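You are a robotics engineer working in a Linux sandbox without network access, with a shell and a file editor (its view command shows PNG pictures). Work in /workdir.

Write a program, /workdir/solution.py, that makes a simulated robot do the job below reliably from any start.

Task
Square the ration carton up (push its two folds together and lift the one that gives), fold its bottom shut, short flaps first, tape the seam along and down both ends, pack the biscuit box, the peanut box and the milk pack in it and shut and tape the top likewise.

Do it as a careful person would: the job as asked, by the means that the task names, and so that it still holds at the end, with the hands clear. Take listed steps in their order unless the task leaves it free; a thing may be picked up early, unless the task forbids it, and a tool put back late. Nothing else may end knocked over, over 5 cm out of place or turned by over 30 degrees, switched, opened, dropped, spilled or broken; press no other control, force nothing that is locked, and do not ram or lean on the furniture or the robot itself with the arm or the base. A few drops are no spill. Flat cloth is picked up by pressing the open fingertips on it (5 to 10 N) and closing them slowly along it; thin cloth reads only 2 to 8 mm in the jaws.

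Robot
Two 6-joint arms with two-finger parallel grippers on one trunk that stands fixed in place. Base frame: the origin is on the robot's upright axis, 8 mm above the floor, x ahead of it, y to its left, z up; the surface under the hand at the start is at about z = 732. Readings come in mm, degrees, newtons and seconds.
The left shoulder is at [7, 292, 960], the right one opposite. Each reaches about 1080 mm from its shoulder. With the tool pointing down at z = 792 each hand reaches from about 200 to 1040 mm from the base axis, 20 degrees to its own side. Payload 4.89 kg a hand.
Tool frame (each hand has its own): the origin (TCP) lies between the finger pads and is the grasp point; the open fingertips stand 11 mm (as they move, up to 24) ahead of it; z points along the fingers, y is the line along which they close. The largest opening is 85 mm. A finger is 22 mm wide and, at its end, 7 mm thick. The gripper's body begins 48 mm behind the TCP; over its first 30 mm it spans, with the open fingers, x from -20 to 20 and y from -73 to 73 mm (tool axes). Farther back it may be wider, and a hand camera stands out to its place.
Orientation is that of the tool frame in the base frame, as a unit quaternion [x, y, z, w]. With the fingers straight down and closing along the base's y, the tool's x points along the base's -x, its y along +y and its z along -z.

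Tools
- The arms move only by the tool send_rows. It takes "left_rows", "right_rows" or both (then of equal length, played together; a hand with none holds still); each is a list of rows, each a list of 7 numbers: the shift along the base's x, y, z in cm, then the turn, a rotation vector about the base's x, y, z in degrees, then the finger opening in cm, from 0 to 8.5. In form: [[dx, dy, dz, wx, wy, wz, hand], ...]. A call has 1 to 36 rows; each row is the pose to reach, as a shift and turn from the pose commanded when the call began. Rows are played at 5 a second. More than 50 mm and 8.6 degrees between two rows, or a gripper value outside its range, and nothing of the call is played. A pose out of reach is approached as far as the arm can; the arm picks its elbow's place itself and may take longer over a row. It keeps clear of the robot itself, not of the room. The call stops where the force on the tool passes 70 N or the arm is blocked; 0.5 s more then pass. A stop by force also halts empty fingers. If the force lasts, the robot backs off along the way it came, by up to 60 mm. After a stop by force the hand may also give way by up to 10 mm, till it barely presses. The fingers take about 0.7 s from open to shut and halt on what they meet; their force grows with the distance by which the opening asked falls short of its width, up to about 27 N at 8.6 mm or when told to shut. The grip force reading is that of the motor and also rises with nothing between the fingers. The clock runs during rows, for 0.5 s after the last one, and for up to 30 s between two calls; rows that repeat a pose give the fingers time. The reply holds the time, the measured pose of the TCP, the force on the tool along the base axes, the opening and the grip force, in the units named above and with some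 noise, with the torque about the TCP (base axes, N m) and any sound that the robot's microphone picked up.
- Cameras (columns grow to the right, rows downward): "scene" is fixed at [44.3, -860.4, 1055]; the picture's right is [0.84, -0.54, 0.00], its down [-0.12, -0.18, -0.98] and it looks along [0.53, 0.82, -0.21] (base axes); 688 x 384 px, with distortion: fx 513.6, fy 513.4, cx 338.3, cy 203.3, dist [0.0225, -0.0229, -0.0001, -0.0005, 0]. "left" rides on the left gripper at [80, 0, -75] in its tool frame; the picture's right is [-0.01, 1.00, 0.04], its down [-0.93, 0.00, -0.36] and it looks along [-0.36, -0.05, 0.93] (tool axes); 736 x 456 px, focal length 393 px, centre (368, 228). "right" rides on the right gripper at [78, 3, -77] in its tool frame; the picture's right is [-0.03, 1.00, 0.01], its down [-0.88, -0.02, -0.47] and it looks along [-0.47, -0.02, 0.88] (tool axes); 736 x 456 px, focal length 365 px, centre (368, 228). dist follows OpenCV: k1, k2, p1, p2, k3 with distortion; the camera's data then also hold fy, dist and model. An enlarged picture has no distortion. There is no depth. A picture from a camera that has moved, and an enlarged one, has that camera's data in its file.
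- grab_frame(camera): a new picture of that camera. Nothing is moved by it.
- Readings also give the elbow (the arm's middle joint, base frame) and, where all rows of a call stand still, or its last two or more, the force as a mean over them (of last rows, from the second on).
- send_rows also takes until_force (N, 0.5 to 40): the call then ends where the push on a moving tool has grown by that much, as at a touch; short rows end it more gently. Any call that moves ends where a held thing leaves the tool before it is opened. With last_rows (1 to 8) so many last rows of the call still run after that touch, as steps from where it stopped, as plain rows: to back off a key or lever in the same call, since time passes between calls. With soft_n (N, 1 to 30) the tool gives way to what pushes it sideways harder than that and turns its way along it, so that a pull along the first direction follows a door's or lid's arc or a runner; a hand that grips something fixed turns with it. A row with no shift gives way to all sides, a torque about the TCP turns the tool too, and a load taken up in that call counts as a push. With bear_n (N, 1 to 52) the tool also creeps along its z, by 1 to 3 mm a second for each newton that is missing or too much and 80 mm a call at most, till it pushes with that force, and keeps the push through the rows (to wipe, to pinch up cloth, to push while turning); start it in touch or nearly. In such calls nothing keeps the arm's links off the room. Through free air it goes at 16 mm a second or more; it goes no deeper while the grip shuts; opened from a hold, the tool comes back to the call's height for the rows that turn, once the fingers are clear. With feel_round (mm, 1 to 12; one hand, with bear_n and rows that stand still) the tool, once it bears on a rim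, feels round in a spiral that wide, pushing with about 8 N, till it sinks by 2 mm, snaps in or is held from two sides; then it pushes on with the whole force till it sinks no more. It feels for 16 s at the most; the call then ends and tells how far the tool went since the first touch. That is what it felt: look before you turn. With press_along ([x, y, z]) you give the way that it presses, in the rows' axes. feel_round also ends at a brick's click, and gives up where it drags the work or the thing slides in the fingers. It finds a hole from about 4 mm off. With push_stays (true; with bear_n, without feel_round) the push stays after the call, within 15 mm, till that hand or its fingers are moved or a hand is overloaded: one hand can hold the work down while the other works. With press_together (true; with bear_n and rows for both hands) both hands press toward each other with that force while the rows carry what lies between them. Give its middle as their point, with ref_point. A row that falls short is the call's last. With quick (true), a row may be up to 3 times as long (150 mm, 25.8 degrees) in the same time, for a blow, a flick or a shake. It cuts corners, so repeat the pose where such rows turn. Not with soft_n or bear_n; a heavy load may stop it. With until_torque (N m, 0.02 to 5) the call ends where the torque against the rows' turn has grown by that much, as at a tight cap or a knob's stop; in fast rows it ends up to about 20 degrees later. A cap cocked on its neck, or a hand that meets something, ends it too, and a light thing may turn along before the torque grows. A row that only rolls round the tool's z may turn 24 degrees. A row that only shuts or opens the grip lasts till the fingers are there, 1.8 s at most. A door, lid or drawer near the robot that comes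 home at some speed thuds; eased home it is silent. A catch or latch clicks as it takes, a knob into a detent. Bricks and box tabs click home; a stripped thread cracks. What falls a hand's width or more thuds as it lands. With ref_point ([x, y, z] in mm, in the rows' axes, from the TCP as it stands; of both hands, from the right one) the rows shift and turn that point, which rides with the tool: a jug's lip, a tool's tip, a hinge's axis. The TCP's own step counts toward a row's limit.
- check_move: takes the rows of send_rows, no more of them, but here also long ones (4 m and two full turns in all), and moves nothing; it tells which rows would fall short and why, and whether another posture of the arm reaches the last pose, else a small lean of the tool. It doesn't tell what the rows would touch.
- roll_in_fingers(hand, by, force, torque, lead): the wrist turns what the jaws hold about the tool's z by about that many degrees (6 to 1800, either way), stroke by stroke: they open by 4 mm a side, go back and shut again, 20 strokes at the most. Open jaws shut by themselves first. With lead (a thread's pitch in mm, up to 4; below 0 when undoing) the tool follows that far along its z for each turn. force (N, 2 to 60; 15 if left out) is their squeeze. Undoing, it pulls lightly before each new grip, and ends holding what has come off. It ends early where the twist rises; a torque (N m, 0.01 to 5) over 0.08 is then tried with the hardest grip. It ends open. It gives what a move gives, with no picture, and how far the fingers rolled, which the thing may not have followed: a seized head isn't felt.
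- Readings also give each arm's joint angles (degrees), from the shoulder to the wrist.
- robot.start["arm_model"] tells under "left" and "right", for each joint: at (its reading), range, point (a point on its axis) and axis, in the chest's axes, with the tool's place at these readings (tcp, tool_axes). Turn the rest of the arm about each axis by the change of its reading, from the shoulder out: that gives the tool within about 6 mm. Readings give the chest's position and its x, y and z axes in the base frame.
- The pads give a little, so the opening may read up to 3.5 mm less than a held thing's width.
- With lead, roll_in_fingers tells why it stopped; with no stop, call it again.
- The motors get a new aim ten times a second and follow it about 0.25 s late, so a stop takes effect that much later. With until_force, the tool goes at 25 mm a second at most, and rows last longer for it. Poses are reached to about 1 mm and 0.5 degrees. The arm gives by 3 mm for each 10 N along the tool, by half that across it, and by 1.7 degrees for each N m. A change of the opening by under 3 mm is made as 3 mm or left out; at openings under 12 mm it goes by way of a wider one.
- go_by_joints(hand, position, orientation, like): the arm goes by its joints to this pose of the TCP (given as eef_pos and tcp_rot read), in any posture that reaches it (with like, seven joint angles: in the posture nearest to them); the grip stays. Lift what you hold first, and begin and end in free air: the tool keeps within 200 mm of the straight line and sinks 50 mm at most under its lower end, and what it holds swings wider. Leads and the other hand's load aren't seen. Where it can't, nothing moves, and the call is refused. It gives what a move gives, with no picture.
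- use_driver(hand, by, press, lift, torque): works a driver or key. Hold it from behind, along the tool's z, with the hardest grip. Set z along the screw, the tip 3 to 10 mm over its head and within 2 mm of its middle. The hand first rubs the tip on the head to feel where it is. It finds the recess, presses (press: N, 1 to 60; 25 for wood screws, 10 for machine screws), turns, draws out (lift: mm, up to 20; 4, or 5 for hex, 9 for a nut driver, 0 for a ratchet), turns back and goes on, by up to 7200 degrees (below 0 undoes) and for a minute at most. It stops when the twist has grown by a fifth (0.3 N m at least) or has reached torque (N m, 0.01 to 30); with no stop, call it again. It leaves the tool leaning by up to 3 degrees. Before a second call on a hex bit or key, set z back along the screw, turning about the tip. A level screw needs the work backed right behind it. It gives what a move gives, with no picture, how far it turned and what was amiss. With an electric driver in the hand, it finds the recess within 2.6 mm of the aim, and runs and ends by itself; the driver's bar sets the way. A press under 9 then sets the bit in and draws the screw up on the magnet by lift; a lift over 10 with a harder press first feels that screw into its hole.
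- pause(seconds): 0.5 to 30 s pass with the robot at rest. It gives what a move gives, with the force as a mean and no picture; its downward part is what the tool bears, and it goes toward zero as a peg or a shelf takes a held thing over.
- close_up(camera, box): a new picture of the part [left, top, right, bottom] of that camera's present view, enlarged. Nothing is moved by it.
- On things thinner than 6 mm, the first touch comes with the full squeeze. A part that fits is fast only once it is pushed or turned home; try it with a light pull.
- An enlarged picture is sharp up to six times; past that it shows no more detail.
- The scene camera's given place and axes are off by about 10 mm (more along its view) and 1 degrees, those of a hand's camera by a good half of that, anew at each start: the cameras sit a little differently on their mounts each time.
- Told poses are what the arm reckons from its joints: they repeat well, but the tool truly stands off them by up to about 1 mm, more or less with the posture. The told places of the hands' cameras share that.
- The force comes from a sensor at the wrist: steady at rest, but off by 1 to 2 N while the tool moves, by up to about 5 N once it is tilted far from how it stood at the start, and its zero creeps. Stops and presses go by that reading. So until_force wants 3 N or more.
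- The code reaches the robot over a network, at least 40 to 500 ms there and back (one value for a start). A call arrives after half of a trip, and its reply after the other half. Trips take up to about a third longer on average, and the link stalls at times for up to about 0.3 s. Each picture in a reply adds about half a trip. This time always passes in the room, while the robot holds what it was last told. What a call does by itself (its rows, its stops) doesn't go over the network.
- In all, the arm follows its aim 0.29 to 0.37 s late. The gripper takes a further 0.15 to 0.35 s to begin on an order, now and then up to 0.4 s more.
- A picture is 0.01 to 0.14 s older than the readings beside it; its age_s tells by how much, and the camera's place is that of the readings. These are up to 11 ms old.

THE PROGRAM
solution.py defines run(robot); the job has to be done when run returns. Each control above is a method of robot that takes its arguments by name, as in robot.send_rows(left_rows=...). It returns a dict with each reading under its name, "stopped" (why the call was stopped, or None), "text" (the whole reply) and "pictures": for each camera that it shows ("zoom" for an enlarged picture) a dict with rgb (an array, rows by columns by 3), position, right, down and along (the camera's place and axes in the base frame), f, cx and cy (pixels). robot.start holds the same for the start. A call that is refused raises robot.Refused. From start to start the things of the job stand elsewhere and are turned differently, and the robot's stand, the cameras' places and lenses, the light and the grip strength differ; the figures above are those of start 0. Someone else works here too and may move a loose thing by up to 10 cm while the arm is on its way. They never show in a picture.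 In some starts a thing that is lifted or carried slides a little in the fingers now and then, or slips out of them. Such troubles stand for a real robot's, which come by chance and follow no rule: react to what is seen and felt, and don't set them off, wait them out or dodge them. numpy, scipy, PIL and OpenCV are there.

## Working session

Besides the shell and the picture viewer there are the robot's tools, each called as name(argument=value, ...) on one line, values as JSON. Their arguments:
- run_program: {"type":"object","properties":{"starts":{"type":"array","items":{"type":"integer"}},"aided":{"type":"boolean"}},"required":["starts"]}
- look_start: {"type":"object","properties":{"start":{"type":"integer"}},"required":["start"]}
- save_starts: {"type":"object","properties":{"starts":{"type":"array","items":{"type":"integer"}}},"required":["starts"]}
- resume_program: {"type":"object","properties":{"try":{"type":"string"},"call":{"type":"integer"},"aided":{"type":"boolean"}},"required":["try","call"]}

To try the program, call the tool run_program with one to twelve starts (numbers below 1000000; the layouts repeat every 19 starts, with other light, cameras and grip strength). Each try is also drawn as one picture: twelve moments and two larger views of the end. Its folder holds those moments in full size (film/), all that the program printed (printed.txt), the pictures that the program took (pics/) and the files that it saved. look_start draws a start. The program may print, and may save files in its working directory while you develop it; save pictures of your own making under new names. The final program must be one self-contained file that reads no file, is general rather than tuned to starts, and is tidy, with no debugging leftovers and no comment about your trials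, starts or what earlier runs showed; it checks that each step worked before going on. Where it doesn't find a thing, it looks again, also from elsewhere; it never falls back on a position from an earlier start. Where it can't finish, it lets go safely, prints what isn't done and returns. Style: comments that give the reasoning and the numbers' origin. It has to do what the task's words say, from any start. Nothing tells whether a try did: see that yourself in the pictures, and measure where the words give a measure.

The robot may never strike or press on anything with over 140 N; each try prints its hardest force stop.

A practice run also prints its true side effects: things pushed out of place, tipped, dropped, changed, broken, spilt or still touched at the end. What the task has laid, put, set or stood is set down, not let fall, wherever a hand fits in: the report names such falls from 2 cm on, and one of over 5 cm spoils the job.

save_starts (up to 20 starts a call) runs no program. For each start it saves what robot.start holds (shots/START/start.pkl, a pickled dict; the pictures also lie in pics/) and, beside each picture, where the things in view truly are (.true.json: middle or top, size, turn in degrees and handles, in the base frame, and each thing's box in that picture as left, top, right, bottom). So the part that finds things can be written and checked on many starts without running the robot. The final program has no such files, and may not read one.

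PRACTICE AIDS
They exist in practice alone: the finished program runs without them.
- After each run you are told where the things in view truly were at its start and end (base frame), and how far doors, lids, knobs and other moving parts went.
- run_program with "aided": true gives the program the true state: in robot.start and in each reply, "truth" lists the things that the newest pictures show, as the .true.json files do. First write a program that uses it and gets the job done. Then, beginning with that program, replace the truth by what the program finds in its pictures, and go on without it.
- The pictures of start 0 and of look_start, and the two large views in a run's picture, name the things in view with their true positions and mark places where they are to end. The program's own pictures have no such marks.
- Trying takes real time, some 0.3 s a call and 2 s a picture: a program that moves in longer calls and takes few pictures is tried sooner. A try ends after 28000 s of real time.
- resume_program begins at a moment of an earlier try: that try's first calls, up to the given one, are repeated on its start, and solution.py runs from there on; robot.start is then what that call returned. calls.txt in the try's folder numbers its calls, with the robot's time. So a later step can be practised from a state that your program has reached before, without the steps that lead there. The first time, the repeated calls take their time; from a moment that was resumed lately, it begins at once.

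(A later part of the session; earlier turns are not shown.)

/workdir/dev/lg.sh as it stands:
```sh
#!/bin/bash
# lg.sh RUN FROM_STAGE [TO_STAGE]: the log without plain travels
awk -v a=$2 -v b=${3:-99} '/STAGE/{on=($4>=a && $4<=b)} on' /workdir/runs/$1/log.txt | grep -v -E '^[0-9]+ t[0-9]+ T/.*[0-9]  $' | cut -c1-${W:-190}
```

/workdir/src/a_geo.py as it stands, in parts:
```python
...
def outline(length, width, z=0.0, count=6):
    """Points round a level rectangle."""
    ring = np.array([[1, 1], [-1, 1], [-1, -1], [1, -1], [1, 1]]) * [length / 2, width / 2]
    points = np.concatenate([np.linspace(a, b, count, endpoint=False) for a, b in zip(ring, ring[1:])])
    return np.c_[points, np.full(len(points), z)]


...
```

View /workdir/dev/m.png

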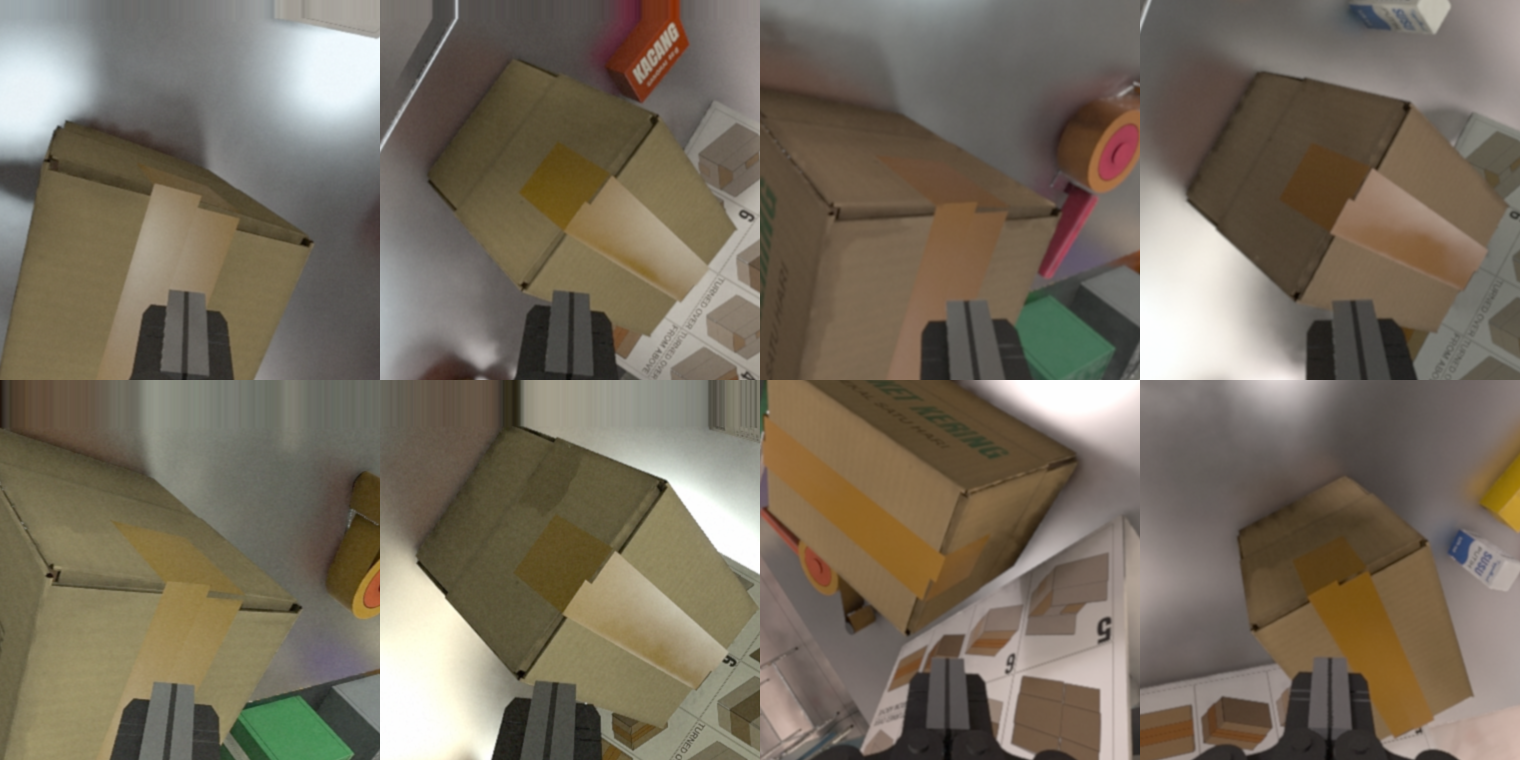

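```bash
cd /workdir && W=170 dev/lg.sh 037_start7 1 3 | grep -v '# spot' | grep -v ' = W' | cut -c1-150; echo; W=200 dev/lg.sh 037_start7 11 13 | grep -v '# spot' | grep -v ' = W' | head -48
```

```text
49 # STAGE 1 square the carton up
49 # plan A 35 (617.5 -207.1 734.0 -70.0)
52 # fit still_there/hover/drag_flat (698.0 -215.1 734.0 -120.7) [] 0.34 from (696.7 -212.4 734.0 -120.2)
52 # still carton hover/drag_flat/square_up 0.34
53 t73 drag_flat/square_up/persist L(0.4 -1.1 0.3) R(-0.2 0.7 -0.1) w 0.0 0.0  
54 t75 touch/drag_flat/square_up L(0.9 -1.4 1.7) R(-0.1 0.6 0.0) w 0.0 0.0  ['stopped in row 5 (left hand): touch']
55 t76 touch/drag_flat/square_up L(0.0 -1.1 1.6) R(-0.8 1.0 -0.2) w 0.0 0.0  ['stopped in row 5 (right hand): touch']
56 t77 drag_flat/square_up/persist L(0.1 -1.2 4.3) R(-2.6 1.0 6.3) w 0.0 0.0  
57 t81 drag_flat/square_up/persist L(0.8 0.1 4.6) R(-0.3 -1.9 4.6) w 0.0 0.0  
58 t82 drag_flat/square_up/persist L(-0.3 -0.7 0.1) R(-1.1 0.5 -0.7) w 0.0 0.0  
61 # fit locate_carton/drag_flat/square_up (618.4 -204.8 734.0 -70.8) [] 0.75 from (617.5 -207.1 734.0 -70.0)
61 # way square (0,) 35
64 # fit still_there/hover/square_up (619.0 -207.6 734.0 -71.4) [] 0.52 from (618.4 -204.8 734.0 -70.8)
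64 # still carton hover/square_up/persist 0.52
65 t91 square_up/persist L(-0.2 0.0 0.4) R(-0.4 0.3 -0.4) w 0.0 0.0  
66 t92 touch/square_up/persist L(-0.1 -0.6 1.4) R(-0.9 0.1 -0.9) w 0.0 0.0  ['stopped in row 5 (left hand): touch']
67 t94 touch/square_up/persist L(-0.5 -0.5 0.3) R(0.3 1.0 1.3) w 0.0 0.0  ['stopped in row 6 (right hand): touch']
67 # fit set_table/square_up/persist (697.7 -212.6 734.8 -120.4) [] 0.83 from (697.8 -212.7 734.8 -120.4)
67 # table 734.8
68 t96 square_up/persist L(-0.1 -0.4 -0.1) R(-0.4 0.0 -0.6) w 0.0 0.0  
69 t98 square_up/persist L(-8.6 19.9 4.4) R(6.9 -20.2 -0.5) w 0.0 0.0  
70 t100 square_up/persist L(-1.2 3.5 0.2) R(0.7 -3.3 0.0) w 0.0 0.0  
71 t106 square_up/persist L(-0.8 1.3 0.4) R(0.3 -1.8 -1.8) w 0.0 0.0  
72 t117 wait/square_up/persist L(-0.6 1.3 0.3) R(0.0 -1.9 -1.6) w 0.0 0.0  
73 t122 square_up/persist L(0.3 -1.0 -0.1) R(-0.9 1.3 -0.7) w 0.0 0.0  
76 # fit locate_carton/square_up/persist (618.5 -207.3 734.8 -71.9) [88.2] 0.78 from (618.4 -204.8 734.8 -70.8)
76 # STAGE 2 stand it bottom up
76 # way stand (0, 35) 35
79 # fit still_there/hover/roll (620.1 -208.4 734.8 -71.9) [88.1] 0.44 from (618.5 -207.3 734.8 -71.9)
79 # still carton hover/roll/stand_up 0.44
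80 t130 roll/stand_up/persist L(-0.7 -1.4 0.8) R(-0.3 0.9 -0.4) w 70.8 70.1  
81 t132 roll/stand_up/persist L(-3.3 9.7 0.8) R(3.2 -9.7 -0.9) w 71.3 70.3  
82 t136 roll/stand_up/persist L(-2.0 8.4 -0.3) R(2.2 -7.9 -1.1) w 70.8 70.8  
83 t138 roll/stand_up/persist L(-2.3 7.7 5.3) R(3.0 -9.7 0.8) w 71.5 70.8  
84 t139 roll/stand_up/persist L(1.2 -1.5 0.7) R(-1.4 2.7 -1.5) w 70.3 70.1  ['stopped in row 3 (left hand): the held thing left the tool']
85 t141 carry_on/roll/stand_up L(0.8 -1.4 0.1) R(-1.1 1.8 -1.9) w 70.3 70.1  
88 # fit locate_carton/roll/stand_up (617.7 -210.0 734.8 -72.3) [91.   0.5 -0.4 -0.1  0.9] 0.92 from (618.5 -207.3 734.8 -71.9)
88 # STAGE 3 slide it to where there is room
91 # fit still_there/glance/slide_to_work (870.5 -550.6 734.8 75.2) [] 0.91 from (870.8 -550.9 734.8 75.4)
91 # still gun glance/slide_to_work/persist 0.91
94 # fit still_there/glance/slide_to_work (606.3 202.9 734.8 89.0) [116.4  45.8  43.5] 0.95 from (606.4 202.2 734.8 89.1)
94 # fit still_there/glance/slide_to_work (608.3 202.0 734.8 88.9) [118.2  46.6  38.5] 0.95 from 
94 # still biscuit box glance/slide_to_work/persist 0.95
97 # fit still_there/glance/slide_to_work (825.6 -50.1 734.8 63.7) [86.2 50.2 36.1] 0.95 from (824.7 -50.1 734.8 63.6)
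97 # fit still_there/glance/slide_to_work (827.0 -51.2 734.8 63.7) [87.4 50.9 32.3] 0.95 from 
97 # still peanut box glance/slide_to_work/persist 0.95
100 # fit still_there/glance/slide_to_work (708.5 -30.6 734.8 4.4) [ 37.6  29.5 102.6] 0.93 from (707.1 -30.2 734.8 5.8)
100 # fit still_there/glance/slide_to_work (710.9 -32.5 734.8 4.4) [38.3 30.4 97.3] 0.92 from 
100 # still milk pack glance/slide_to_work/persist 0.93
100 # plan B 13 (648.0 24.0 734.8 170.0) 45
102 # fit still_there/hover/pull (615.4 -209.7 734.8 -71.7) [89.3 -1.2 -0.4 -0.5 -3.1] 0.81 from (617.7 -210.0 734.8 -72.3)
102 # still carton hover/pull/slide_to_work 0.81
103 t170 pull/slide_to_work/persist L(0.6 -1.2 0.9) R(-0.2 -0.3 -0.7) w 40.1 40.1  
104 t172 grip/pull/slide_to_work L(0.7 -1.3 0.5) R(-0.4 -0.6 -0.5) w 3.6 40.1  
105 t180 pull/slide_to_work/persist L(0.0 -0.9 0.6) R(0.1 -0.3 -1.0) w 3.6 40.1  
106 t181 pull/slide_to_work/persist L(-0.2 -0.8 0.7) R(-0.1 -0.4 -1.1) w 3.6 40.1  
107 t183 grip/pull/slide_to_work L(0.0 -0.7 0.7) R(-0.2 -0.2 -1.3) w 40.1 40.1  
108 t185 pull/slide_to_work/persist L(-0.9 -0.5 0.4) R(-0.1 -0.1 -1.2) w 40.1 40.1  
110 = MOVED milk pack (array([709., -28., 786.]), 4.0, 0) -> (array([723., 111., 786.]), -1.0, 0)
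111 # fit locate_carton/pull/slide_to_work (639.3 24.5 734.8 -9.9) [87.6 -1.2  2.4  0.1  0.7] 0.83 from (648.0 24.0 734.8 -10.0)

277 # STAGE 11 pack the biscuit box
283 # fit locate/find_again/pack (606.9 202.5 734.8 89.2) [117.1  45.7  43.2] 0.73 from 
283 # plan pick -25 left
285 # fit still_there/hover/take (605.5 203.0 734.8 89.1) [117.1  46.8  43.4] 0.77 from (606.9 202.5 734.8 89.2)
285 # fit still_there/hover/take (605.2 201.6 734.8 89.1) [120.1  48.   38.3] 0.74 from 
285 # still biscuit box hover/take/pack 0.77
286 t590 take/pack/persist L(0.7 0.7 2.6) R(0.6 0.7 -0.9) w 61.9 61.7  ['stopped in row 22 (left hand): touch']
286 # PRINT Letting go, because the fingers came down on the biscuit box.
287 t593 let_go/persist L(-0.9 -0.7 -0.3) R(0.3 0.8 -1.1) w 61.9 61.7  
290 = MOVED biscuit box (array([608., 204., 755.]), -91.0, 0) -> (array([522., 255., 755.]), -91.0, 0)
291 # fit locate_carton/persist (632.9 15.8 734.8 171.3) [ 92.4   2.3  -0.4 -51.6 -50.7] 0.90 from (632.1 17.0 734.8 170.8)
297 # fit locate/find_again/pack (521.2 252.9 734.8 89.1) [117.1  46.5  43.2] 0.76 from 
297 # plan pick 23 left
299 # fit still_there/hover/take (519.5 253.8 734.8 89.7) [116.8  46.9  43.3] 0.90 from (521.2 252.9 734.8 89.1)
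299 # fit still_there/hover/take (519.4 253.3 734.8 89.6) [117.7  47.2  42. ] 0.89 from 
299 # still biscuit box hover/take/pack 0.90
300 t618 take/pack/persist L(-0.1 0.4 0.2) R(-0.1 0.7 -0.8) w 62.9 62.4  
301 t621 grip/take/pack L(-1.8 0.0 5.4) R(0.1 0.8 -0.9) w 45.1 62.4  
302 t623 pack/persist L(-0.4 0.0 -1.6) R(-0.2 0.5 -0.5) w 45.1 62.4  
304 t628 pack/persist L(0.2 0.3 -0.3) R(-1.3 0.8 -0.9) w 45.1 62.4  
305 t634 pack/persist L(-0.3 0.2 -1.2) R(-0.9 0.8 -0.7) w 45.1 62.4  
306 t636 touch/pack/persist L(0.4 0.3 -1.2) R(-0.7 1.1 -1.2) w 45.1 62.4  ['stopped in row 9 (left hand): touch']
307 t638 grip/release/pack L(0.3 0.3 -0.5) R(-0.7 0.7 -1.0) w 63.6 62.4  
308 t641 pack/persist L(0.1 -0.1 -0.4) R(-0.8 0.8 -0.9) w 63.6 62.4  
310 = MOVED biscuit box (array([522., 255., 755.]), -91.0, 0) -> (array([578.,  26., 763.]), -99.0, 0)
311 # fit locate_carton/pack/persist (634.8 15.1 734.8 171.2) [ 92.2   1.2  -0.5 -51.2 -50.9] 0.95 from (632.9 15.8 734.8 171.3)
311 # STAGE 12 pack the peanut box
317 # fit locate/find_again/pack (825.0 -49.8 734.8 63.6) [86.3 50.4 35.3] 0.78 from 
317 # plan pick 15 right
319 # fit still_there/hover/take (828.0 -47.5 734.8 63.9) [89.7 50.5 35.6] 0.94 from (825.0 -49.8 734.8 63.6)
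319 # fit still_there/hover/take (828.0 -47.4 734.8 63.9) [89.7 50.5 35.8] 0.94 from 
319 # still peanut box hover/take/pack 0.94
320 t666 take/pack/persist L(-0.2 0.3 0.7) R(0.2 0.1 -1.0) w 66.5 66.7  
321 t668 grip/take/pack L(-0.3 0.3 0.7) R(0.3 1.3 1.8) w 66.5 49.9  
322 t670 pack/persist L(-0.2 0.1 0.3) R(0.1 -0.2 -2.4) w 66.5 49.9  
324 t675 pack/persist L(0.3 -0.2 0.6) R(0.3 0.7 -1.6) w 66.5 49.9  
325 t680 pack/persist L(0.3 -0.1 0.6) R(0.2 0.1 -1.6) w 66.5 49.9  
326 t683 touch/pack/persist L(0.3 -0.1 0.7) R(0.7 -0.2 0.2) w 66.5 49.9  ['stopped in row 10 (right hand): touch']
327 t685 grip/release/pack L(0.3 -0.2 0.7) R(0.6 -0.2 -0.8) w 66.5 68.4  
328 t688 pack/persist L(0.0 0.0 0.6) R(1.3 0.9 -1.2) w 66.5 68.4  
330 = MOVED peanut box (array([828., -49., 752.]), -117.0, 0) -> (array([688.,   9., 760.]), -98.0, 0)
331 # fit locate_carton/pack/persist (634.7 15.4 734.8 171.1) [ 92.6   1.   -0.8 -50.5 -50.7] 0.92 from (634.8 15.1 734.8 171.2)
331 # STAGE 13 pack the milk pack
337 # fit locate/find_again/pack (581.1 -156.2 734.8 0.0) [40 33 95] 0.00 from 
343 # fit locate/find_again/pack (581.1 -156.2 734.8 0.0) [40 33 95] 0.00 from 
343 # fit locate/find_again/pack (581.1 -156.2 734.8 0.0) [40 33 95] 0.00 from 
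350 t731 T/locate L(0.4 -0.2 0.0) R(0.4 -0.4 -0.7) w 0.0 0.0  ["right hand out of reach, approached as far as the arm can: row 15 (row 15: the arm would meet the robot's body; short by 7.0 mm and 2.0 
350 # PRINT Letting go, because an arm did not reach its pose.
```

```bash
cd /workdir && W=170 dev/lg.sh 037_start8 3 3 | grep -v '# spot\|still' | tail -12 | cut -c1-150; W=210 dev/lg.sh 037_start8 7 8 | grep -v '# spot' | head -60
```

```text
92 = W89 B 0 0 0 0 T 0 - 0 0 C[341, -224, 867] y-79.0 t90 M[ 411.5 -211.   867. ]
98 = W89 B 0 0 0 - T 0 - - - C[341, -224, 867] y-79.0 t90 M[ 411.5 -211.   867. ]
99 # plan B 7 (432.0 -48.0 740.6 -140.0) 30
101 = W89 B 0 0 0 0 T 0 0 0 0 C[341, -224, 867] y-79.0 t90 M[ 411.5 -211.   867. ]
102 t229 pull/slide_to_work/persist L(0.1 0.1 0.6) R(-0.3 -0.5 -0.6) w 39.9 39.9  
103 t231 grip/pull/slide_to_work L(0.1 -0.1 0.7) R(-0.4 -0.4 -0.5) w 3.5 39.9  
104 t236 pull/slide_to_work/persist L(0.3 -0.2 1.3) R(-0.2 -0.7 -0.5) w 3.5 39.9  
105 t238 grip/pull/slide_to_work L(0.1 0.3 1.0) R(-0.7 -0.7 -0.4) w 39.9 39.9  
106 t240 pull/slide_to_work/persist L(-0.4 0.5 0.4) R(-0.7 -0.4 -0.6) w 39.9 39.9  
108 = MOVED peanut box (array([484., -13., 757.]), 70.0, 0) -> (array([556.,  54., 757.]), 70.0, 0)
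108 = W86 B 0 0 0 0 T - 0 0 - C[393, 12, 867] y-140.0 t90 M[436.  -45.5 867. ]
109 # fit locate_carton/pull/slide_to_work (436.6 -46.9 740.6 -139.8) [86.2 -1.3 -0.2  0.1  0.3] 0.83 from (432.0 -48.0 740.6 -140.0)
177 # STAGE 7 tip the carton onto its end
177 # way over (-1, 12, 33) 14
179 = W87 B 90 90 90 90 T 0 0 0 0 C[394, 6, 867] y-141.0 t90 M[437.5 -52.  867. ]
180 # fit still_there/hover/roll (440.3 -56.4 740.6 -139.4) [85.  89.8 89.9 88.5 84.3] 0.70 from (438.0 -52.6 740.6 -140.7)
180 # still carton hover/roll/tip_over 0.70
181 t449 roll/tip_over/persist L(-0.4 -2.1 3.0) R(-2.1 0.8 -3.5) w 70.7 70.3  
182 t451 roll/tip_over/persist L(-8.7 7.6 3.6) R(6.1 -8.4 -3.8) w 71.8 71.0  
183 t453 roll/tip_over/persist L(-3.1 0.2 2.3) R(-0.7 -1.5 -4.5) w 70.0 69.3  ['stopped in row 1 (left hand): the held thing left the tool']
184 t455 let_go/roll/tip_over L(-0.2 -2.8 3.6) R(-2.4 1.5 -4.0) w 70.0 69.3  
185 t458 let_go/roll/tip_over L(-1.2 -2.4 2.5) R(-2.1 1.1 -3.6) w 70.0 69.3  
186 t460 let_go/roll/tip_over L(-1.1 -2.4 2.6) R(-2.4 0.9 -3.7) w 70.0 69.3  
189 = W87 B 90 90 90 90 T - 0 0 - C[396, 5, 867] y-140.0 t90 M[439.5 -53.  867. ]
190 # fit locate_carton/roll/tip_over (451.3 -44.8 740.6 -141.7) [] 0.24 from (438.0 -52.6 740.6 -140.7)
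190 # fit locate_carton/roll/tip_over (434.8 -106.7 740.6 169.2) [] 0.08 from 
190 # fit locate_carton/roll/tip_over (440.2 -53.7 740.6 -141.0) [87.3 89.7 89.9 88.2 75.3] 0.72 from 
190 # PRINT Letting go, because the carton did not turn.
193 = W87 B 90 90 90 90 T 0 0 0 0 C[396, 5, 867] y-140.0 t90 M[439.5 -53.  867. ]
194 # fit locate_carton/persist (440.2 -53.5 740.6 -140.6) [87.8 89.8 89.9 88.7 79.7] 0.66 from (440.2 -53.7 740.6 -141.0)
194 # way over (-1, 12, 33) 12
197 # fit still_there/hover/roll (443.6 -59.1 740.6 -138.8) [83.6 89.8 89.9 88.7 84.4] 0.69 from (440.2 -53.5 740.6 -140.6)
197 # still carton hover/roll/tip_over 0.69
198 t486 roll/tip_over/persist L(-0.9 -2.4 2.6) R(-2.5 0.9 -3.5) w 70.3 70.0  
199 t488 roll/tip_over/persist L(-9.3 8.8 2.3) R(6.4 -10.0 -3.5) w 71.0 71.0  
200 t493 roll/tip_over/persist L(-5.8 10.1 1.3) R(7.3 -10.1 1.6) w 71.0 70.7  
201 t495 roll/tip_over/persist L(-5.1 8.1 6.6) R(7.5 -11.8 4.6) w 71.8 71.0  
202 t496 roll/tip_over/persist L(1.6 -0.2 1.7) R(-0.8 0.1 1.8) w 69.6 70.0  ['stopped in row 3 (left hand): the held thing left the tool']
203 t499 carry_on/roll/tip_over L(1.5 0.2 0.3) R(-1.1 0.1 1.3) w 69.6 70.0  
205 = W87 B 90 90 90 90 T - 0 0 0 C[396, 3, 849] y-52.0 t93
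206 # fit locate_carton/roll/tip_over (441.9 -57.8 740.6 -141.7) [] 0.52 from (440.2 -53.5 740.6 -140.6)
206 # fit locate_carton/roll/tip_over (441.9 -57.8 740.6 -141.7) [] 0.52 from 
206 # fit locate_carton/roll/tip_over (395.5 -71.1 740.6 -137.6) [93.2 90.1 89.7 99.7 89.5] 0.22 from 
208 = W87 B - 90 - - T - 0 0 0 C[396, 3, 849] y-52.0 t93
209 # fit locate_carton/roll/tip_over (440.8 -54.5 740.6 -140.4) [] 0.45 from (440.2 -53.5 740.6 -140.6)
209 # fit locate_carton/roll/tip_over (440.8 -54.5 740.6 -140.4) [] 0.44 from 
209 # fit locate_carton/roll/tip_over (398.7 -73.3 740.6 -146.5) [ 98.4  90.1  89.6 101.3  88.5] 0.16 from 
211 = W87 B - 90 90 90 T - 0 - 0 C[396, 3, 849] y-52.0 t93
212 # fit locate_carton/roll/tip_over (440.6 -55.4 740.6 -141.3) [] 0.43 from (440.2 -53.5 740.6 -140.6)
212 # fit locate_carton/roll/tip_over (440.2 -54.2 740.6 -141.8) [] 0.36 from 
212 # fit locate_carton/roll/tip_over (423.1 -106.8 740.6 -176.3) [88.5 89.9 89.6 96.4 88.1] 0.15 from 
212 # STAGE 8 set it upright
214 = W87 B 90 90 90 90 T 0 0 0 0 C[396, 3, 849] y-52.0 t93 M[440. -53. 849.]
215 # fit still_there/hover/roll (442.4 -58.8 740.6 -144.1) [] 0.26 from (440.6 -55.4 740.6 -141.3)
215 # still carton hover/roll/set_upright 0.26
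217 = W87 B 90 90 90 90 T - 0 0 0 C[396, 3, 849] y-52.0 t93
218 # fit locate_carton/find_again/hover (441.7 -57.7 740.6 -141.8) [] 0.53 from (440.6 -55.4 740.6 -141.3)
218 # fit locate_carton/find_again/hover (441.9 -58.0 740.6 -141.8) [] 0.52 from 
220 = W87 B - 90 - - T - 0 0 0 C[396, 3, 849] y-52.0 t93
221 # fit locate_carton/find_again/hover (439.4 -53.9 740.6 -141.0) [] 0.42 from (440.6 -55.4 740.6 -141.3)
221 # fit locate_carton/find_again/hover (439.4 -53.9 740.6 -141.0) [] 0.41 from 
223 = W87 B - 90 90 90 T - 0 - 0 C[396, 3, 849] y-52.0 t93
224 # fit locate_carton/find_again/hover (441.1 -56.4 740.6 -141.7) [] 0.48 from (440.6 -55.4 740.6 -141.3)
224 # fit locate_carton/find_again/hover (440.0 -54.4 740.6 -141.7) [] 0.40 from 
226 = W87 B 90 90 90 90 T 0 0 0 0 C[396, 3, 849] y-52.0 t93 M[440. -53. 849.]
227 # fit still_there/hover/roll (442.8 -58.8 740.6 -144.1) [] 0.25 from (441.1 -56.4 740.6 -141.7)
227 # still carton hover/roll/set_upright 0.25
228 t541 roll/set_upright/persist L(-1.3 -2.2 2.7) R(-2.6 0.9 -3.0) w 70.7 70.3  
229 t544 roll/set_upright/persist L(-8.7 6.2 0.5) R(6.7 -7.2 -0.7) w 70.7 72.1  
230 t546 roll/set_upright/persist L(-2.8 0.4 0.3) R(0.5 -1.7 -3.0) w 70.0 70.0  ['stopped in row 7 (right hand): the held thing left the tool']
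231 t548 let_go/roll/set_upright L(0.2 -2.1 1.2) R(-2.1 1.0 -2.2) w 70.0 70.0  
232 t551 let_go/roll/set_upright L(-0.9 -2.1 1.6) R(-2.2 1.1 -2.0) w 70.0 70.0  
```

View /workdir/runs/037_start8/film.png

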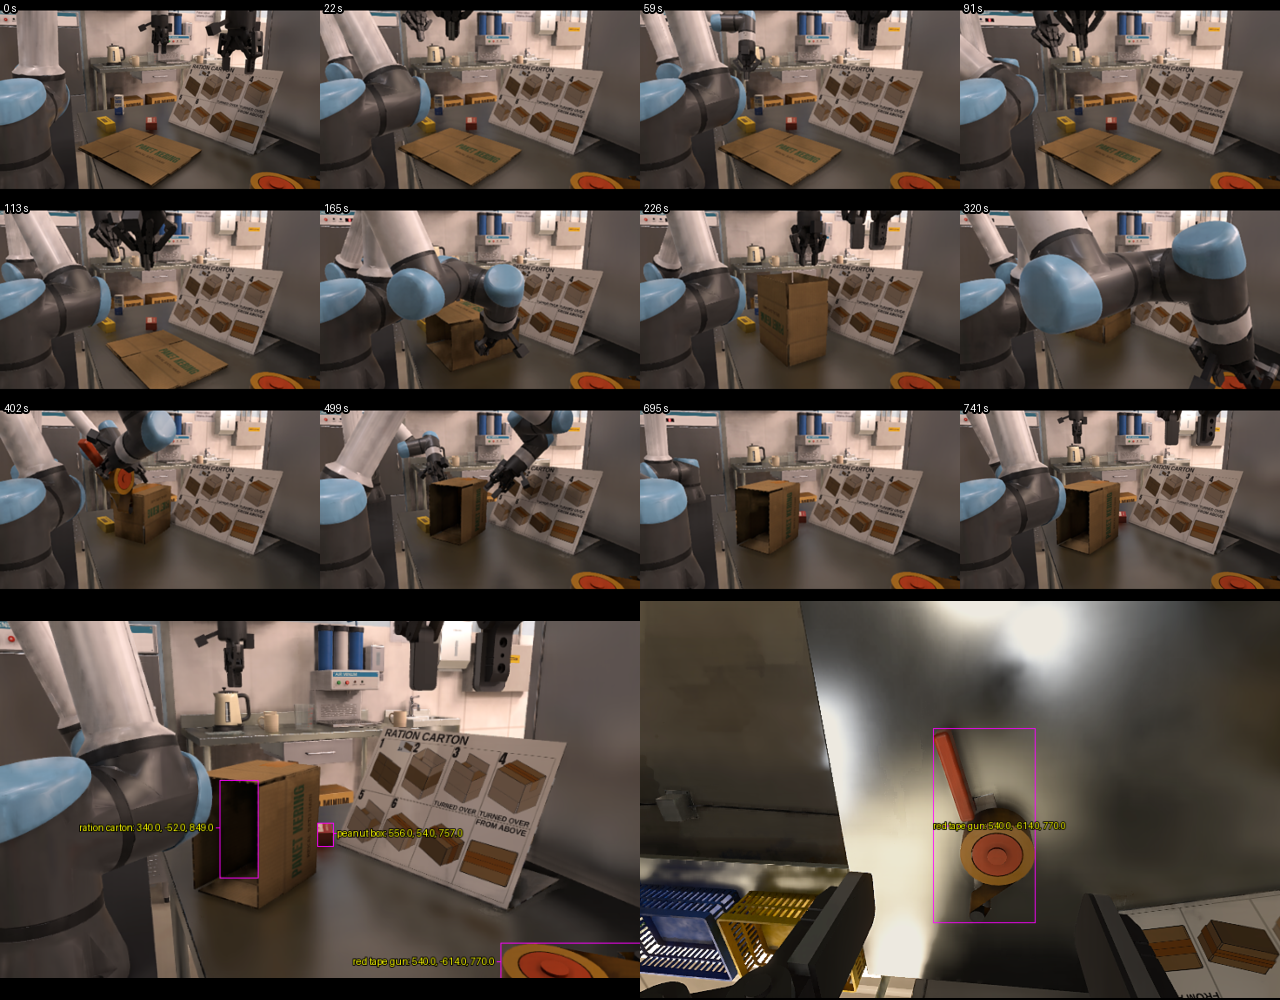

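```bash
cd /workdir && awk '$1>=230' runs/037_start8/log.txt | grep -E 'PRINT|reach|thud|stopped| = ' | cut -c1-260 | head -14; grep -h -E 'out of reach' runs/03[67]*/log.txt | sed 's/L(.*w [0-9.]* [0-9.]*//; s/out of reach, approached as far as the arm can//' | cut -c1-200; echo;  W=200 dev/lg.sh 037_start5 9 13 | grep -v '# spot' | head -50 | cut -c1-170
```

```text
230 t546 roll/set_upright/persist L(-2.8 0.4 0.3) R(0.5 -1.7 -3.0) w 70.0 70.0  ['stopped in row 7 (right hand): the held thing left the tool']
236 = W87 B 90 90 90 90 T 1 0 0 0 C[340, -52, 849] y-52.0 t93 M[ 384. -109.  849.]
239 = W87 B - 90 90 90 T - 0 0 0 C[340, -52, 849] y-52.0 t93
242 = W87 B - 90 90 90 T - 0 - 0 C[340, -52, 849] y-52.0 t93
243 # PRINT Letting go, because the carton did not turn.
246 = W87 B 90 90 90 90 T 1 0 0 0 C[340, -52, 849] y-52.0 t93 M[ 384. -109.  849.]
249 = W87 B - 90 - - T - 0 0 0 C[340, -52, 849] y-52.0 t93
252 = W87 B - 90 90 90 T - 0 - 0 C[340, -52, 849] y-52.0 t93
254 t596 T/hover L(-2.1 -1.6 3.0) R(-2.2 1.0 -3.4) w 70.3 70.3  ['right hand out of reach, approached as far as the arm can: row 9 (row 9: joint 6 at its end (1 is at the shoulder); short by 9.0 mm and 2.0 degrees)']
255 = W87 B 90 90 90 90 T 1 0 0 0 C[340, -52, 849] y-52.0 t93 M[ 384. -109.  849.]
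261 = W87 B - 90 - - T - 0 0 0 C[340, -52, 849] y-52.0 t93
264 = W87 B - 90 90 90 T - 0 - 0 C[340, -52, 849] y-52.0 t93
266 t618 T/hover L(-0.6 -2.2 2.6) R(-2.6 0.6 -3.7) w 70.0 70.3  ['right hand out of reach, approached as far as the arm can: row 9 (row 9: joint 6 at its end (1 is at the shoulder); short by 9.0 mm and 2.0 degrees)']
267 = W87 B 90 90 90 90 T 1 0 0 0 C[340, -52, 849] y-52.0 t93 M[ 384. -109.  849.]
324 t762 T/run_tape (row 2: the arm would meet the other arm; short by 4.0 mm and 0.0 degrees)']
325 t763 let_go/persist (row 1: the arm would meet the other arm; short by 6.0 mm and 0.0 degrees)']
293 t623 T/search (row 17: the arm would meet the robot's body; short by 3.0 mm and 1.0 degrees)"]
295 t624 T/let_go (row 1: the arm would meet the robot's body; short by 39.0 mm and 5.0 degrees)"]
399 t838 T/let_go (row 1: the arm would meet the robot's body; short by 40.0 mm and 5.0 degrees)"]
503 t1052 T/let_go (row 1: the arm would meet the robot's body; short by 40.0 mm and 5.0 degrees)"]
258 t519 let_go/persist (row 9: joint 3 at its end (1 is at the shoulder); short by 11.0 mm and 0.0 degrees)']
350 t731 T/locate (row 15: the arm would meet the robot's body; short by 7.0 mm and 2.0 degrees)"]
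373 t775 T/locate (row 16: the arm would meet the robot's body; short by 19.0 mm and 7.0 degrees)"]
396 t818 T/locate (row 15: the arm would meet the robot's body; short by 6.0 mm and 2.0 degrees)"]
419 t862 T/locate (row 15: the arm would meet the robot's body; short by 9.0 mm and 3.0 degrees)"]
254 t596 T/hover (row 9: joint 6 at its end (1 is at the shoulder); short by 9.0 mm and 2.0 degrees)']
266 t618 T/hover (row 9: joint 6 at its end (1 is at the shoulder); short by 9.0 mm and 2.0 degrees)']
269 t621 roll/set_upright/persist (row 1: joint 6 at its end (1 is at the shoulder); short by 5.0 mm and 1.0 degrees)']
270 t622 let_go/persist (row 2: joint 6 at its end (1 is at the shoulder); short by 11.0 mm and 0.0 degrees)']
283 t651 T/hover (row 9: joint 6 at its end (1 is at the shoulder); short by 8.0 mm and 2.0 degrees)']
295 t673 T/hover (row 9: joint 6 at its end (1 is at the shoulder); short by 8.0 mm and 2.0 degrees)']
298 t675 roll/set_upright/persist (row 1: joint 6 at its end (1 is at the shoulder); short by 5.0 mm and 1.0 degrees)']
299 t677 let_go/persist (row 2: joint 6 at its end (1 is at the shoulder); short by 11.0 mm and 0.0 degrees)']
312 t705 T/hover (row 9: joint 6 at its end (1 is at the shoulder); short by 9.0 mm and 2.0 degrees)']
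324 t727 T/hover (row 9: joint 6 at its end (1 is at the shoulder); short by 9.0 mm and 2.0 degrees)']
327 t730 roll/set_upright/persist (row 1: joint 6 at its end (1 is at the shoulder); short by 5.0 mm and 1.0 degrees)']
328 t731 let_go/persist (row 2: joint 6 at its end (1 is at the shoulder); short by 11.0 mm and 0.0 degrees)']

207 # STAGE 9 slide it clear of the goods
207 # plan C (748.9 -135.9 743.7 157.6)
209 = W87 B 90 90 90 90 T 0 0 0 1 C[684, -163, 801] y157.0 t90 M[708.5 -96.  801. ]
209 # fit still_there/hover/pull (709.1 -95.7 743.7 157.6) [92.2  0.3  0.6  0.5  2.4] 0.93 from (708.9 -95.9 743.7 157.6)
209 # still carton hover/pull/slide_aside 0.93
210 t418 pull/slide_aside/persist L(-0.4 0.0 -0.1) R(0.4 -0.6 0.7) w 40.1 40.1  
211 t420 grip/pull/slide_aside L(-0.2 -0.1 -0.2) R(0.2 -0.5 0.7) w 3.6 40.1  
212 t422 pull/slide_aside/persist L(-0.3 0.5 -0.2) R(0.3 -0.5 0.3) w 3.6 40.1  
213 t423 grip/pull/slide_aside L(-0.1 0.3 -0.1) R(0.4 -0.5 0.6) w 40.1 40.1  
214 t424 pull/slide_aside/persist L(0.0 -0.1 0.3) R(0.3 -0.6 0.5) w 40.1 40.1  
216 = W87 B - 89 90 - T 0 0 0 1 C[719, -207, 801] y155.0 t90 M[ 747.  -140.5  801. ]
217 # fit locate_carton/pull/slide_aside (747.2 -140.3 743.7 155.0) [92.   1.2  0.8  0.6  2.2] 0.97 from (748.9 -135.9 743.7 157.6)
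217 # STAGE 10 open its top
217 # way spread (28,) 24
219 = W87 B 90 89 90 90 T 0 0 0 1 C[719, -207, 801] y155.0 t90 M[ 747.  -140.5  801. ]
220 # fit still_there/hover/spread (746.7 -139.0 743.7 155.5) [92.9  1.9  0.5  2.7  4.3] 0.41 from (747.2 -140.3 743.7 155.0)
220 # still carton hover/spread/persist 0.41
221 t436 spread/persist L(-1.0 -2.3 3.4) R(0.8 1.4 4.2) w 0.0 0.0  
222 t447 wait/spread/persist L(-0.8 -2.0 2.9) R(0.8 0.5 3.4) w 0.0 0.0  
223 t450 spread/persist L(0.3 -0.4 -0.4) R(0.3 -1.3 -0.5) w 0.0 0.0  
225 = W87 B - 89 90 - T 0 0 -51 -51 C[719, -207, 801] y155.0 t90 M[ 747. -140.  801.]
226 # fit locate_carton/spread/persist (747.9 -141.0 743.7 155.4) [ 92.    0.7   1.3 -51.3 -51.3] 0.83 from (747.2 -140.3 743.7 155.0)
226 # STAGE 11 pack the biscuit box
228 = W87 B 89 89 90 90 T 0 0 -51 -51 C[719, -207, 801] y155.0 t90 M[ 747. -140.  801.]
232 # fit locate/find_again/pack (741.5 50.7 743.7 26.2) [124.9  49.8  43.3] 0.85 from 
232 # plan pick -6 right
232 # PRINT Letting go, because there is no free way for the arms.
233 t466 let_go/persist L(-0.2 0.2 0.9) R(0.5 -0.5 0.3) w 0.0 0.0  
236 = W87 B - 89 90 - T 0 0 -51 -51 C[719, -207, 801] y155.0 t90 M[ 747. -140.  801.]
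237 # fit locate_carton/persist (748.2 -141.2 743.7 155.4) [ 91.9   0.2   1.8 -51.3 -51.4] 0.80 from (747.9 -141.0 743.7 155.4)
239 = W87 B 89 89 90 90 T 0 0 -51 -51 C[719, -207, 801] y155.0 t90 M[ 747. -140.  801.]
243 # fit locate/find_again/pack (748.3 54.1 743.7 -153.7) [109.2  50.   43. ] 0.74 from 
243 # plan pick -10 right
243 # PRINT Letting go, because there is no free way for the arms.
244 t488 let_go/persist L(-0.5 0.1 0.9) R(0.1 -0.8 0.2) w 0.0 0.0  
247 = W87 B - 89 90 - T 0 0 -51 -51 C[719, -207, 801] y155.0 t90 M[ 747. -140.  801.]
248 # fit locate_carton/persist (748.3 -141.2 743.7 155.4) [ 91.9   0.1   2.  -51.1 -51.4] 0.80 from (748.2 -141.2 743.7 155.4)
250 = W87 B 89 89 90 90 T 0 0 -51 -51 C[719, -207, 801] y155.0 t90 M[ 747. -140.  801.]
254 # fit locate/find_again/pack (740.9 50.7 743.7 26.3) [124.4  49.7  44.2] 0.88 from 
254 # plan pick -5 right
256 = W87 B 89 89 90 90 T 0 0 -51 -77 C[720, -205, 805] y155.0 t91 M[ 748.  -138.5  803. ]
256 # fit still_there/hover/take (739.8 51.3 743.7 26.4) [122.5  49.   44. ] 0.76 from (740.9 50.7 743.7 26.3)
256 # fit still_there/hover/take (740.1 51.5 743.7 26.4) [123.1  49.3  42.7] 0.76 from 
256 # still biscuit box hover/take/pack 0.76
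257 t516 take/pack/persist L(-0.4 -0.4 1.0) R(0.2 -0.8 0.4) w 65.9 66.3  ['stopped in row 19 (right hand): touch']
257 # PRINT Letting go, because the fingers came down on the biscuit box.
258 t519 let_go/persist L(-0.5 -0.3 0.5) R(0.1 -0.3 0.0) w 65.9 66.3  ['right hand out of reach, approached as far as the arm can: row 9 (row 9: joint 3 at its end (1 is 
261 = W87 B 89 89 90 90 T 0 0 -51 -41 C[722, -281, 801] y162.0 t90 M[ 741.5 -211.5  801. ]
262 # fit locate_carton/persist (745.3 -163.9 743.7 158.4) [ 88.1  -4.5  -5.9 -52.1 -51.3] 0.12 from (748.3 -141.2 743.7 155.4)
262 # fit locate_carton/persist (725.8 -192.8 743.7 -176.5) [ 90.   -0.6  -2.9 -52.3 -54.8] 0.14 from 
```

```bash
cd /workdir
cat dev/tplan.py dev/tB.py dev/tdraw.py
```

```text
import sys,time,pickle
exec(''.join(open('/workdir/src/'+f).read() for f in('a_geo.py','b_paths.py','c_plan.py')))
TR=pickle.load(open('/workdir/dev/truths.pkl','rb'))
def scene(s):
    T=TR[s]; z=T['ration carton']['foot_top_z'][0]
    P=lambda k,d=0:place(*T[k]['centre'][:2],z,T[k]['yaw']+d)
    flat=P('ration carton'); gun=P('red tape gun'); leaf=P('leaflet',90)@shift(-96.5)
    goods={k:Block(P(k),T[k]['size']) for k in('biscuit box','peanut box','milk pack')}
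    pts=np.concatenate([Block(flat@FLAT_MIDDLE,FLAT_SIZE).corners(),gun_blocks(gun)[0].corners(),apply(leaf,[[0,-210,0],[0,210,0]])]+[g.corners() for g in goods.values()])
    return Bench(z,pts),flat,gun,leaf,goods
if __name__=='__main__':
  for s in map(int,sys.argv[1:]):
    bench,flat,gun,leaf,goods=scene(s); blocks=gun_blocks(gun)+leaflet_blocks(leaf)+list(goods.values())
    f=lambda F:'(%d,%d,%d)'%(F[0,3],F[1,3],yaw_of(F))
    t=time.time(); w,A,ways=plan_erecting(bench,flat,1,blocks); print(s,f(flat),'A %.0f'%w,f(A),'%.0fs'%(time.time()-t),end=' ')
    t=time.time(); w,B,ways,sl=plan_work(bench,A,gun,np.array([g.pose[:3,3]+10*Z for g in goods.values()]),blocks); print('B %.0f'%w,f(B),sl,'%.0fs'%(time.time()-t),end=' ')
    st={**closing_steps(),**taping_steps(sl)}; print({k:round(r) for k,v in st.items() if (r:=v.best(B,blocks)[0])<16},end=' ')
    cb=[Block(B,(2*END,2*SIDE,184)),Block(B@shift(z=135),(2*END,2*SIDE+100,30))]
    print('pick',[round(plan_packing(g.pose,g.size,e,B,cb+[b for b in blocks if b is not g])[0]) for g,e in zip(goods.values(),(1,-1,0))],flush=True)
__name__='x'
exec(open('/workdir/dev/tplan.py').read())
for s in map(int,sys.argv[1:]):
    bench,flat,gun,leaf,goods=scene(s); blocks=gun_blocks(gun)+leaflet_blocks(leaf)+list(goods.values())
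    wa,A,ways=plan_erecting(bench,flat,1,blocks)
    w,B,ways,sl=plan_work(bench,A,gun,np.array([g.pose[:3,3]+10*Z for g in goods.values()]),blocks)
    pickle.dump((A,B,sl,wa,w),open('/workdir/dev/B%d.pkl'%s,'wb'))
    st={**closing_steps(),**taping_steps(sl)}; print(s,'A %.0f B %.0f'%(wa,w),sl,{k:round(r) for k,v in st.items() if (r:=v.best(B,blocks)[0])<16},flush=True)
__name__='x'
exec(open('/workdir/dev/tplan.py').read())
from PIL import Image
ims=[]
for s in map(int,sys.argv[1:]):
    bench,flat,gun,leaf,goods=scene(s); A,B,sl,wa,w=pickle.load(open('/workdir/dev/B%d.pkl'%s,'rb'))
    im=np.full((400,520,3),255,np.uint8); px=lambda P:np.c_[200-P[:,1]*.4,470-P[:,0]*.4].astype(np.int32)
    def d(b,c,t=1): cv2.polylines(im,[cv2.convexHull(px(b.corners()))],True,c,t,cv2.LINE_AA)
    d(Block(flat@FLAT_MIDDLE,FLAT_SIZE),(200,200,200)); d(Block(A@FLAT_MIDDLE,FLAT_SIZE),(0,200,0)); d(Block(B,(217,147,1)),(150,90,0),2)
    for b in gun_blocks(gun): d(b,(255,0,255))
    d(leaflet_blocks(leaf)[0],(0,0,0))
    for b,c in zip(goods.values(),((200,200,0),(255,0,0),(0,0,255))): d(b,c,2)
    cv2.putText(im,'%d A%d B%d'%(s,wa,w),(5,20),0,.6,(0,0,0)); im[:,0]=im[0]=0; ims.append(im)
ims+=[0*im]*(-len(ims)%3)
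Image.fromarray(np.vstack([np.hstack(ims[i:i+3]) for i in range(0,len(ims),3)])).save('/workdir/dev/m.png')
```

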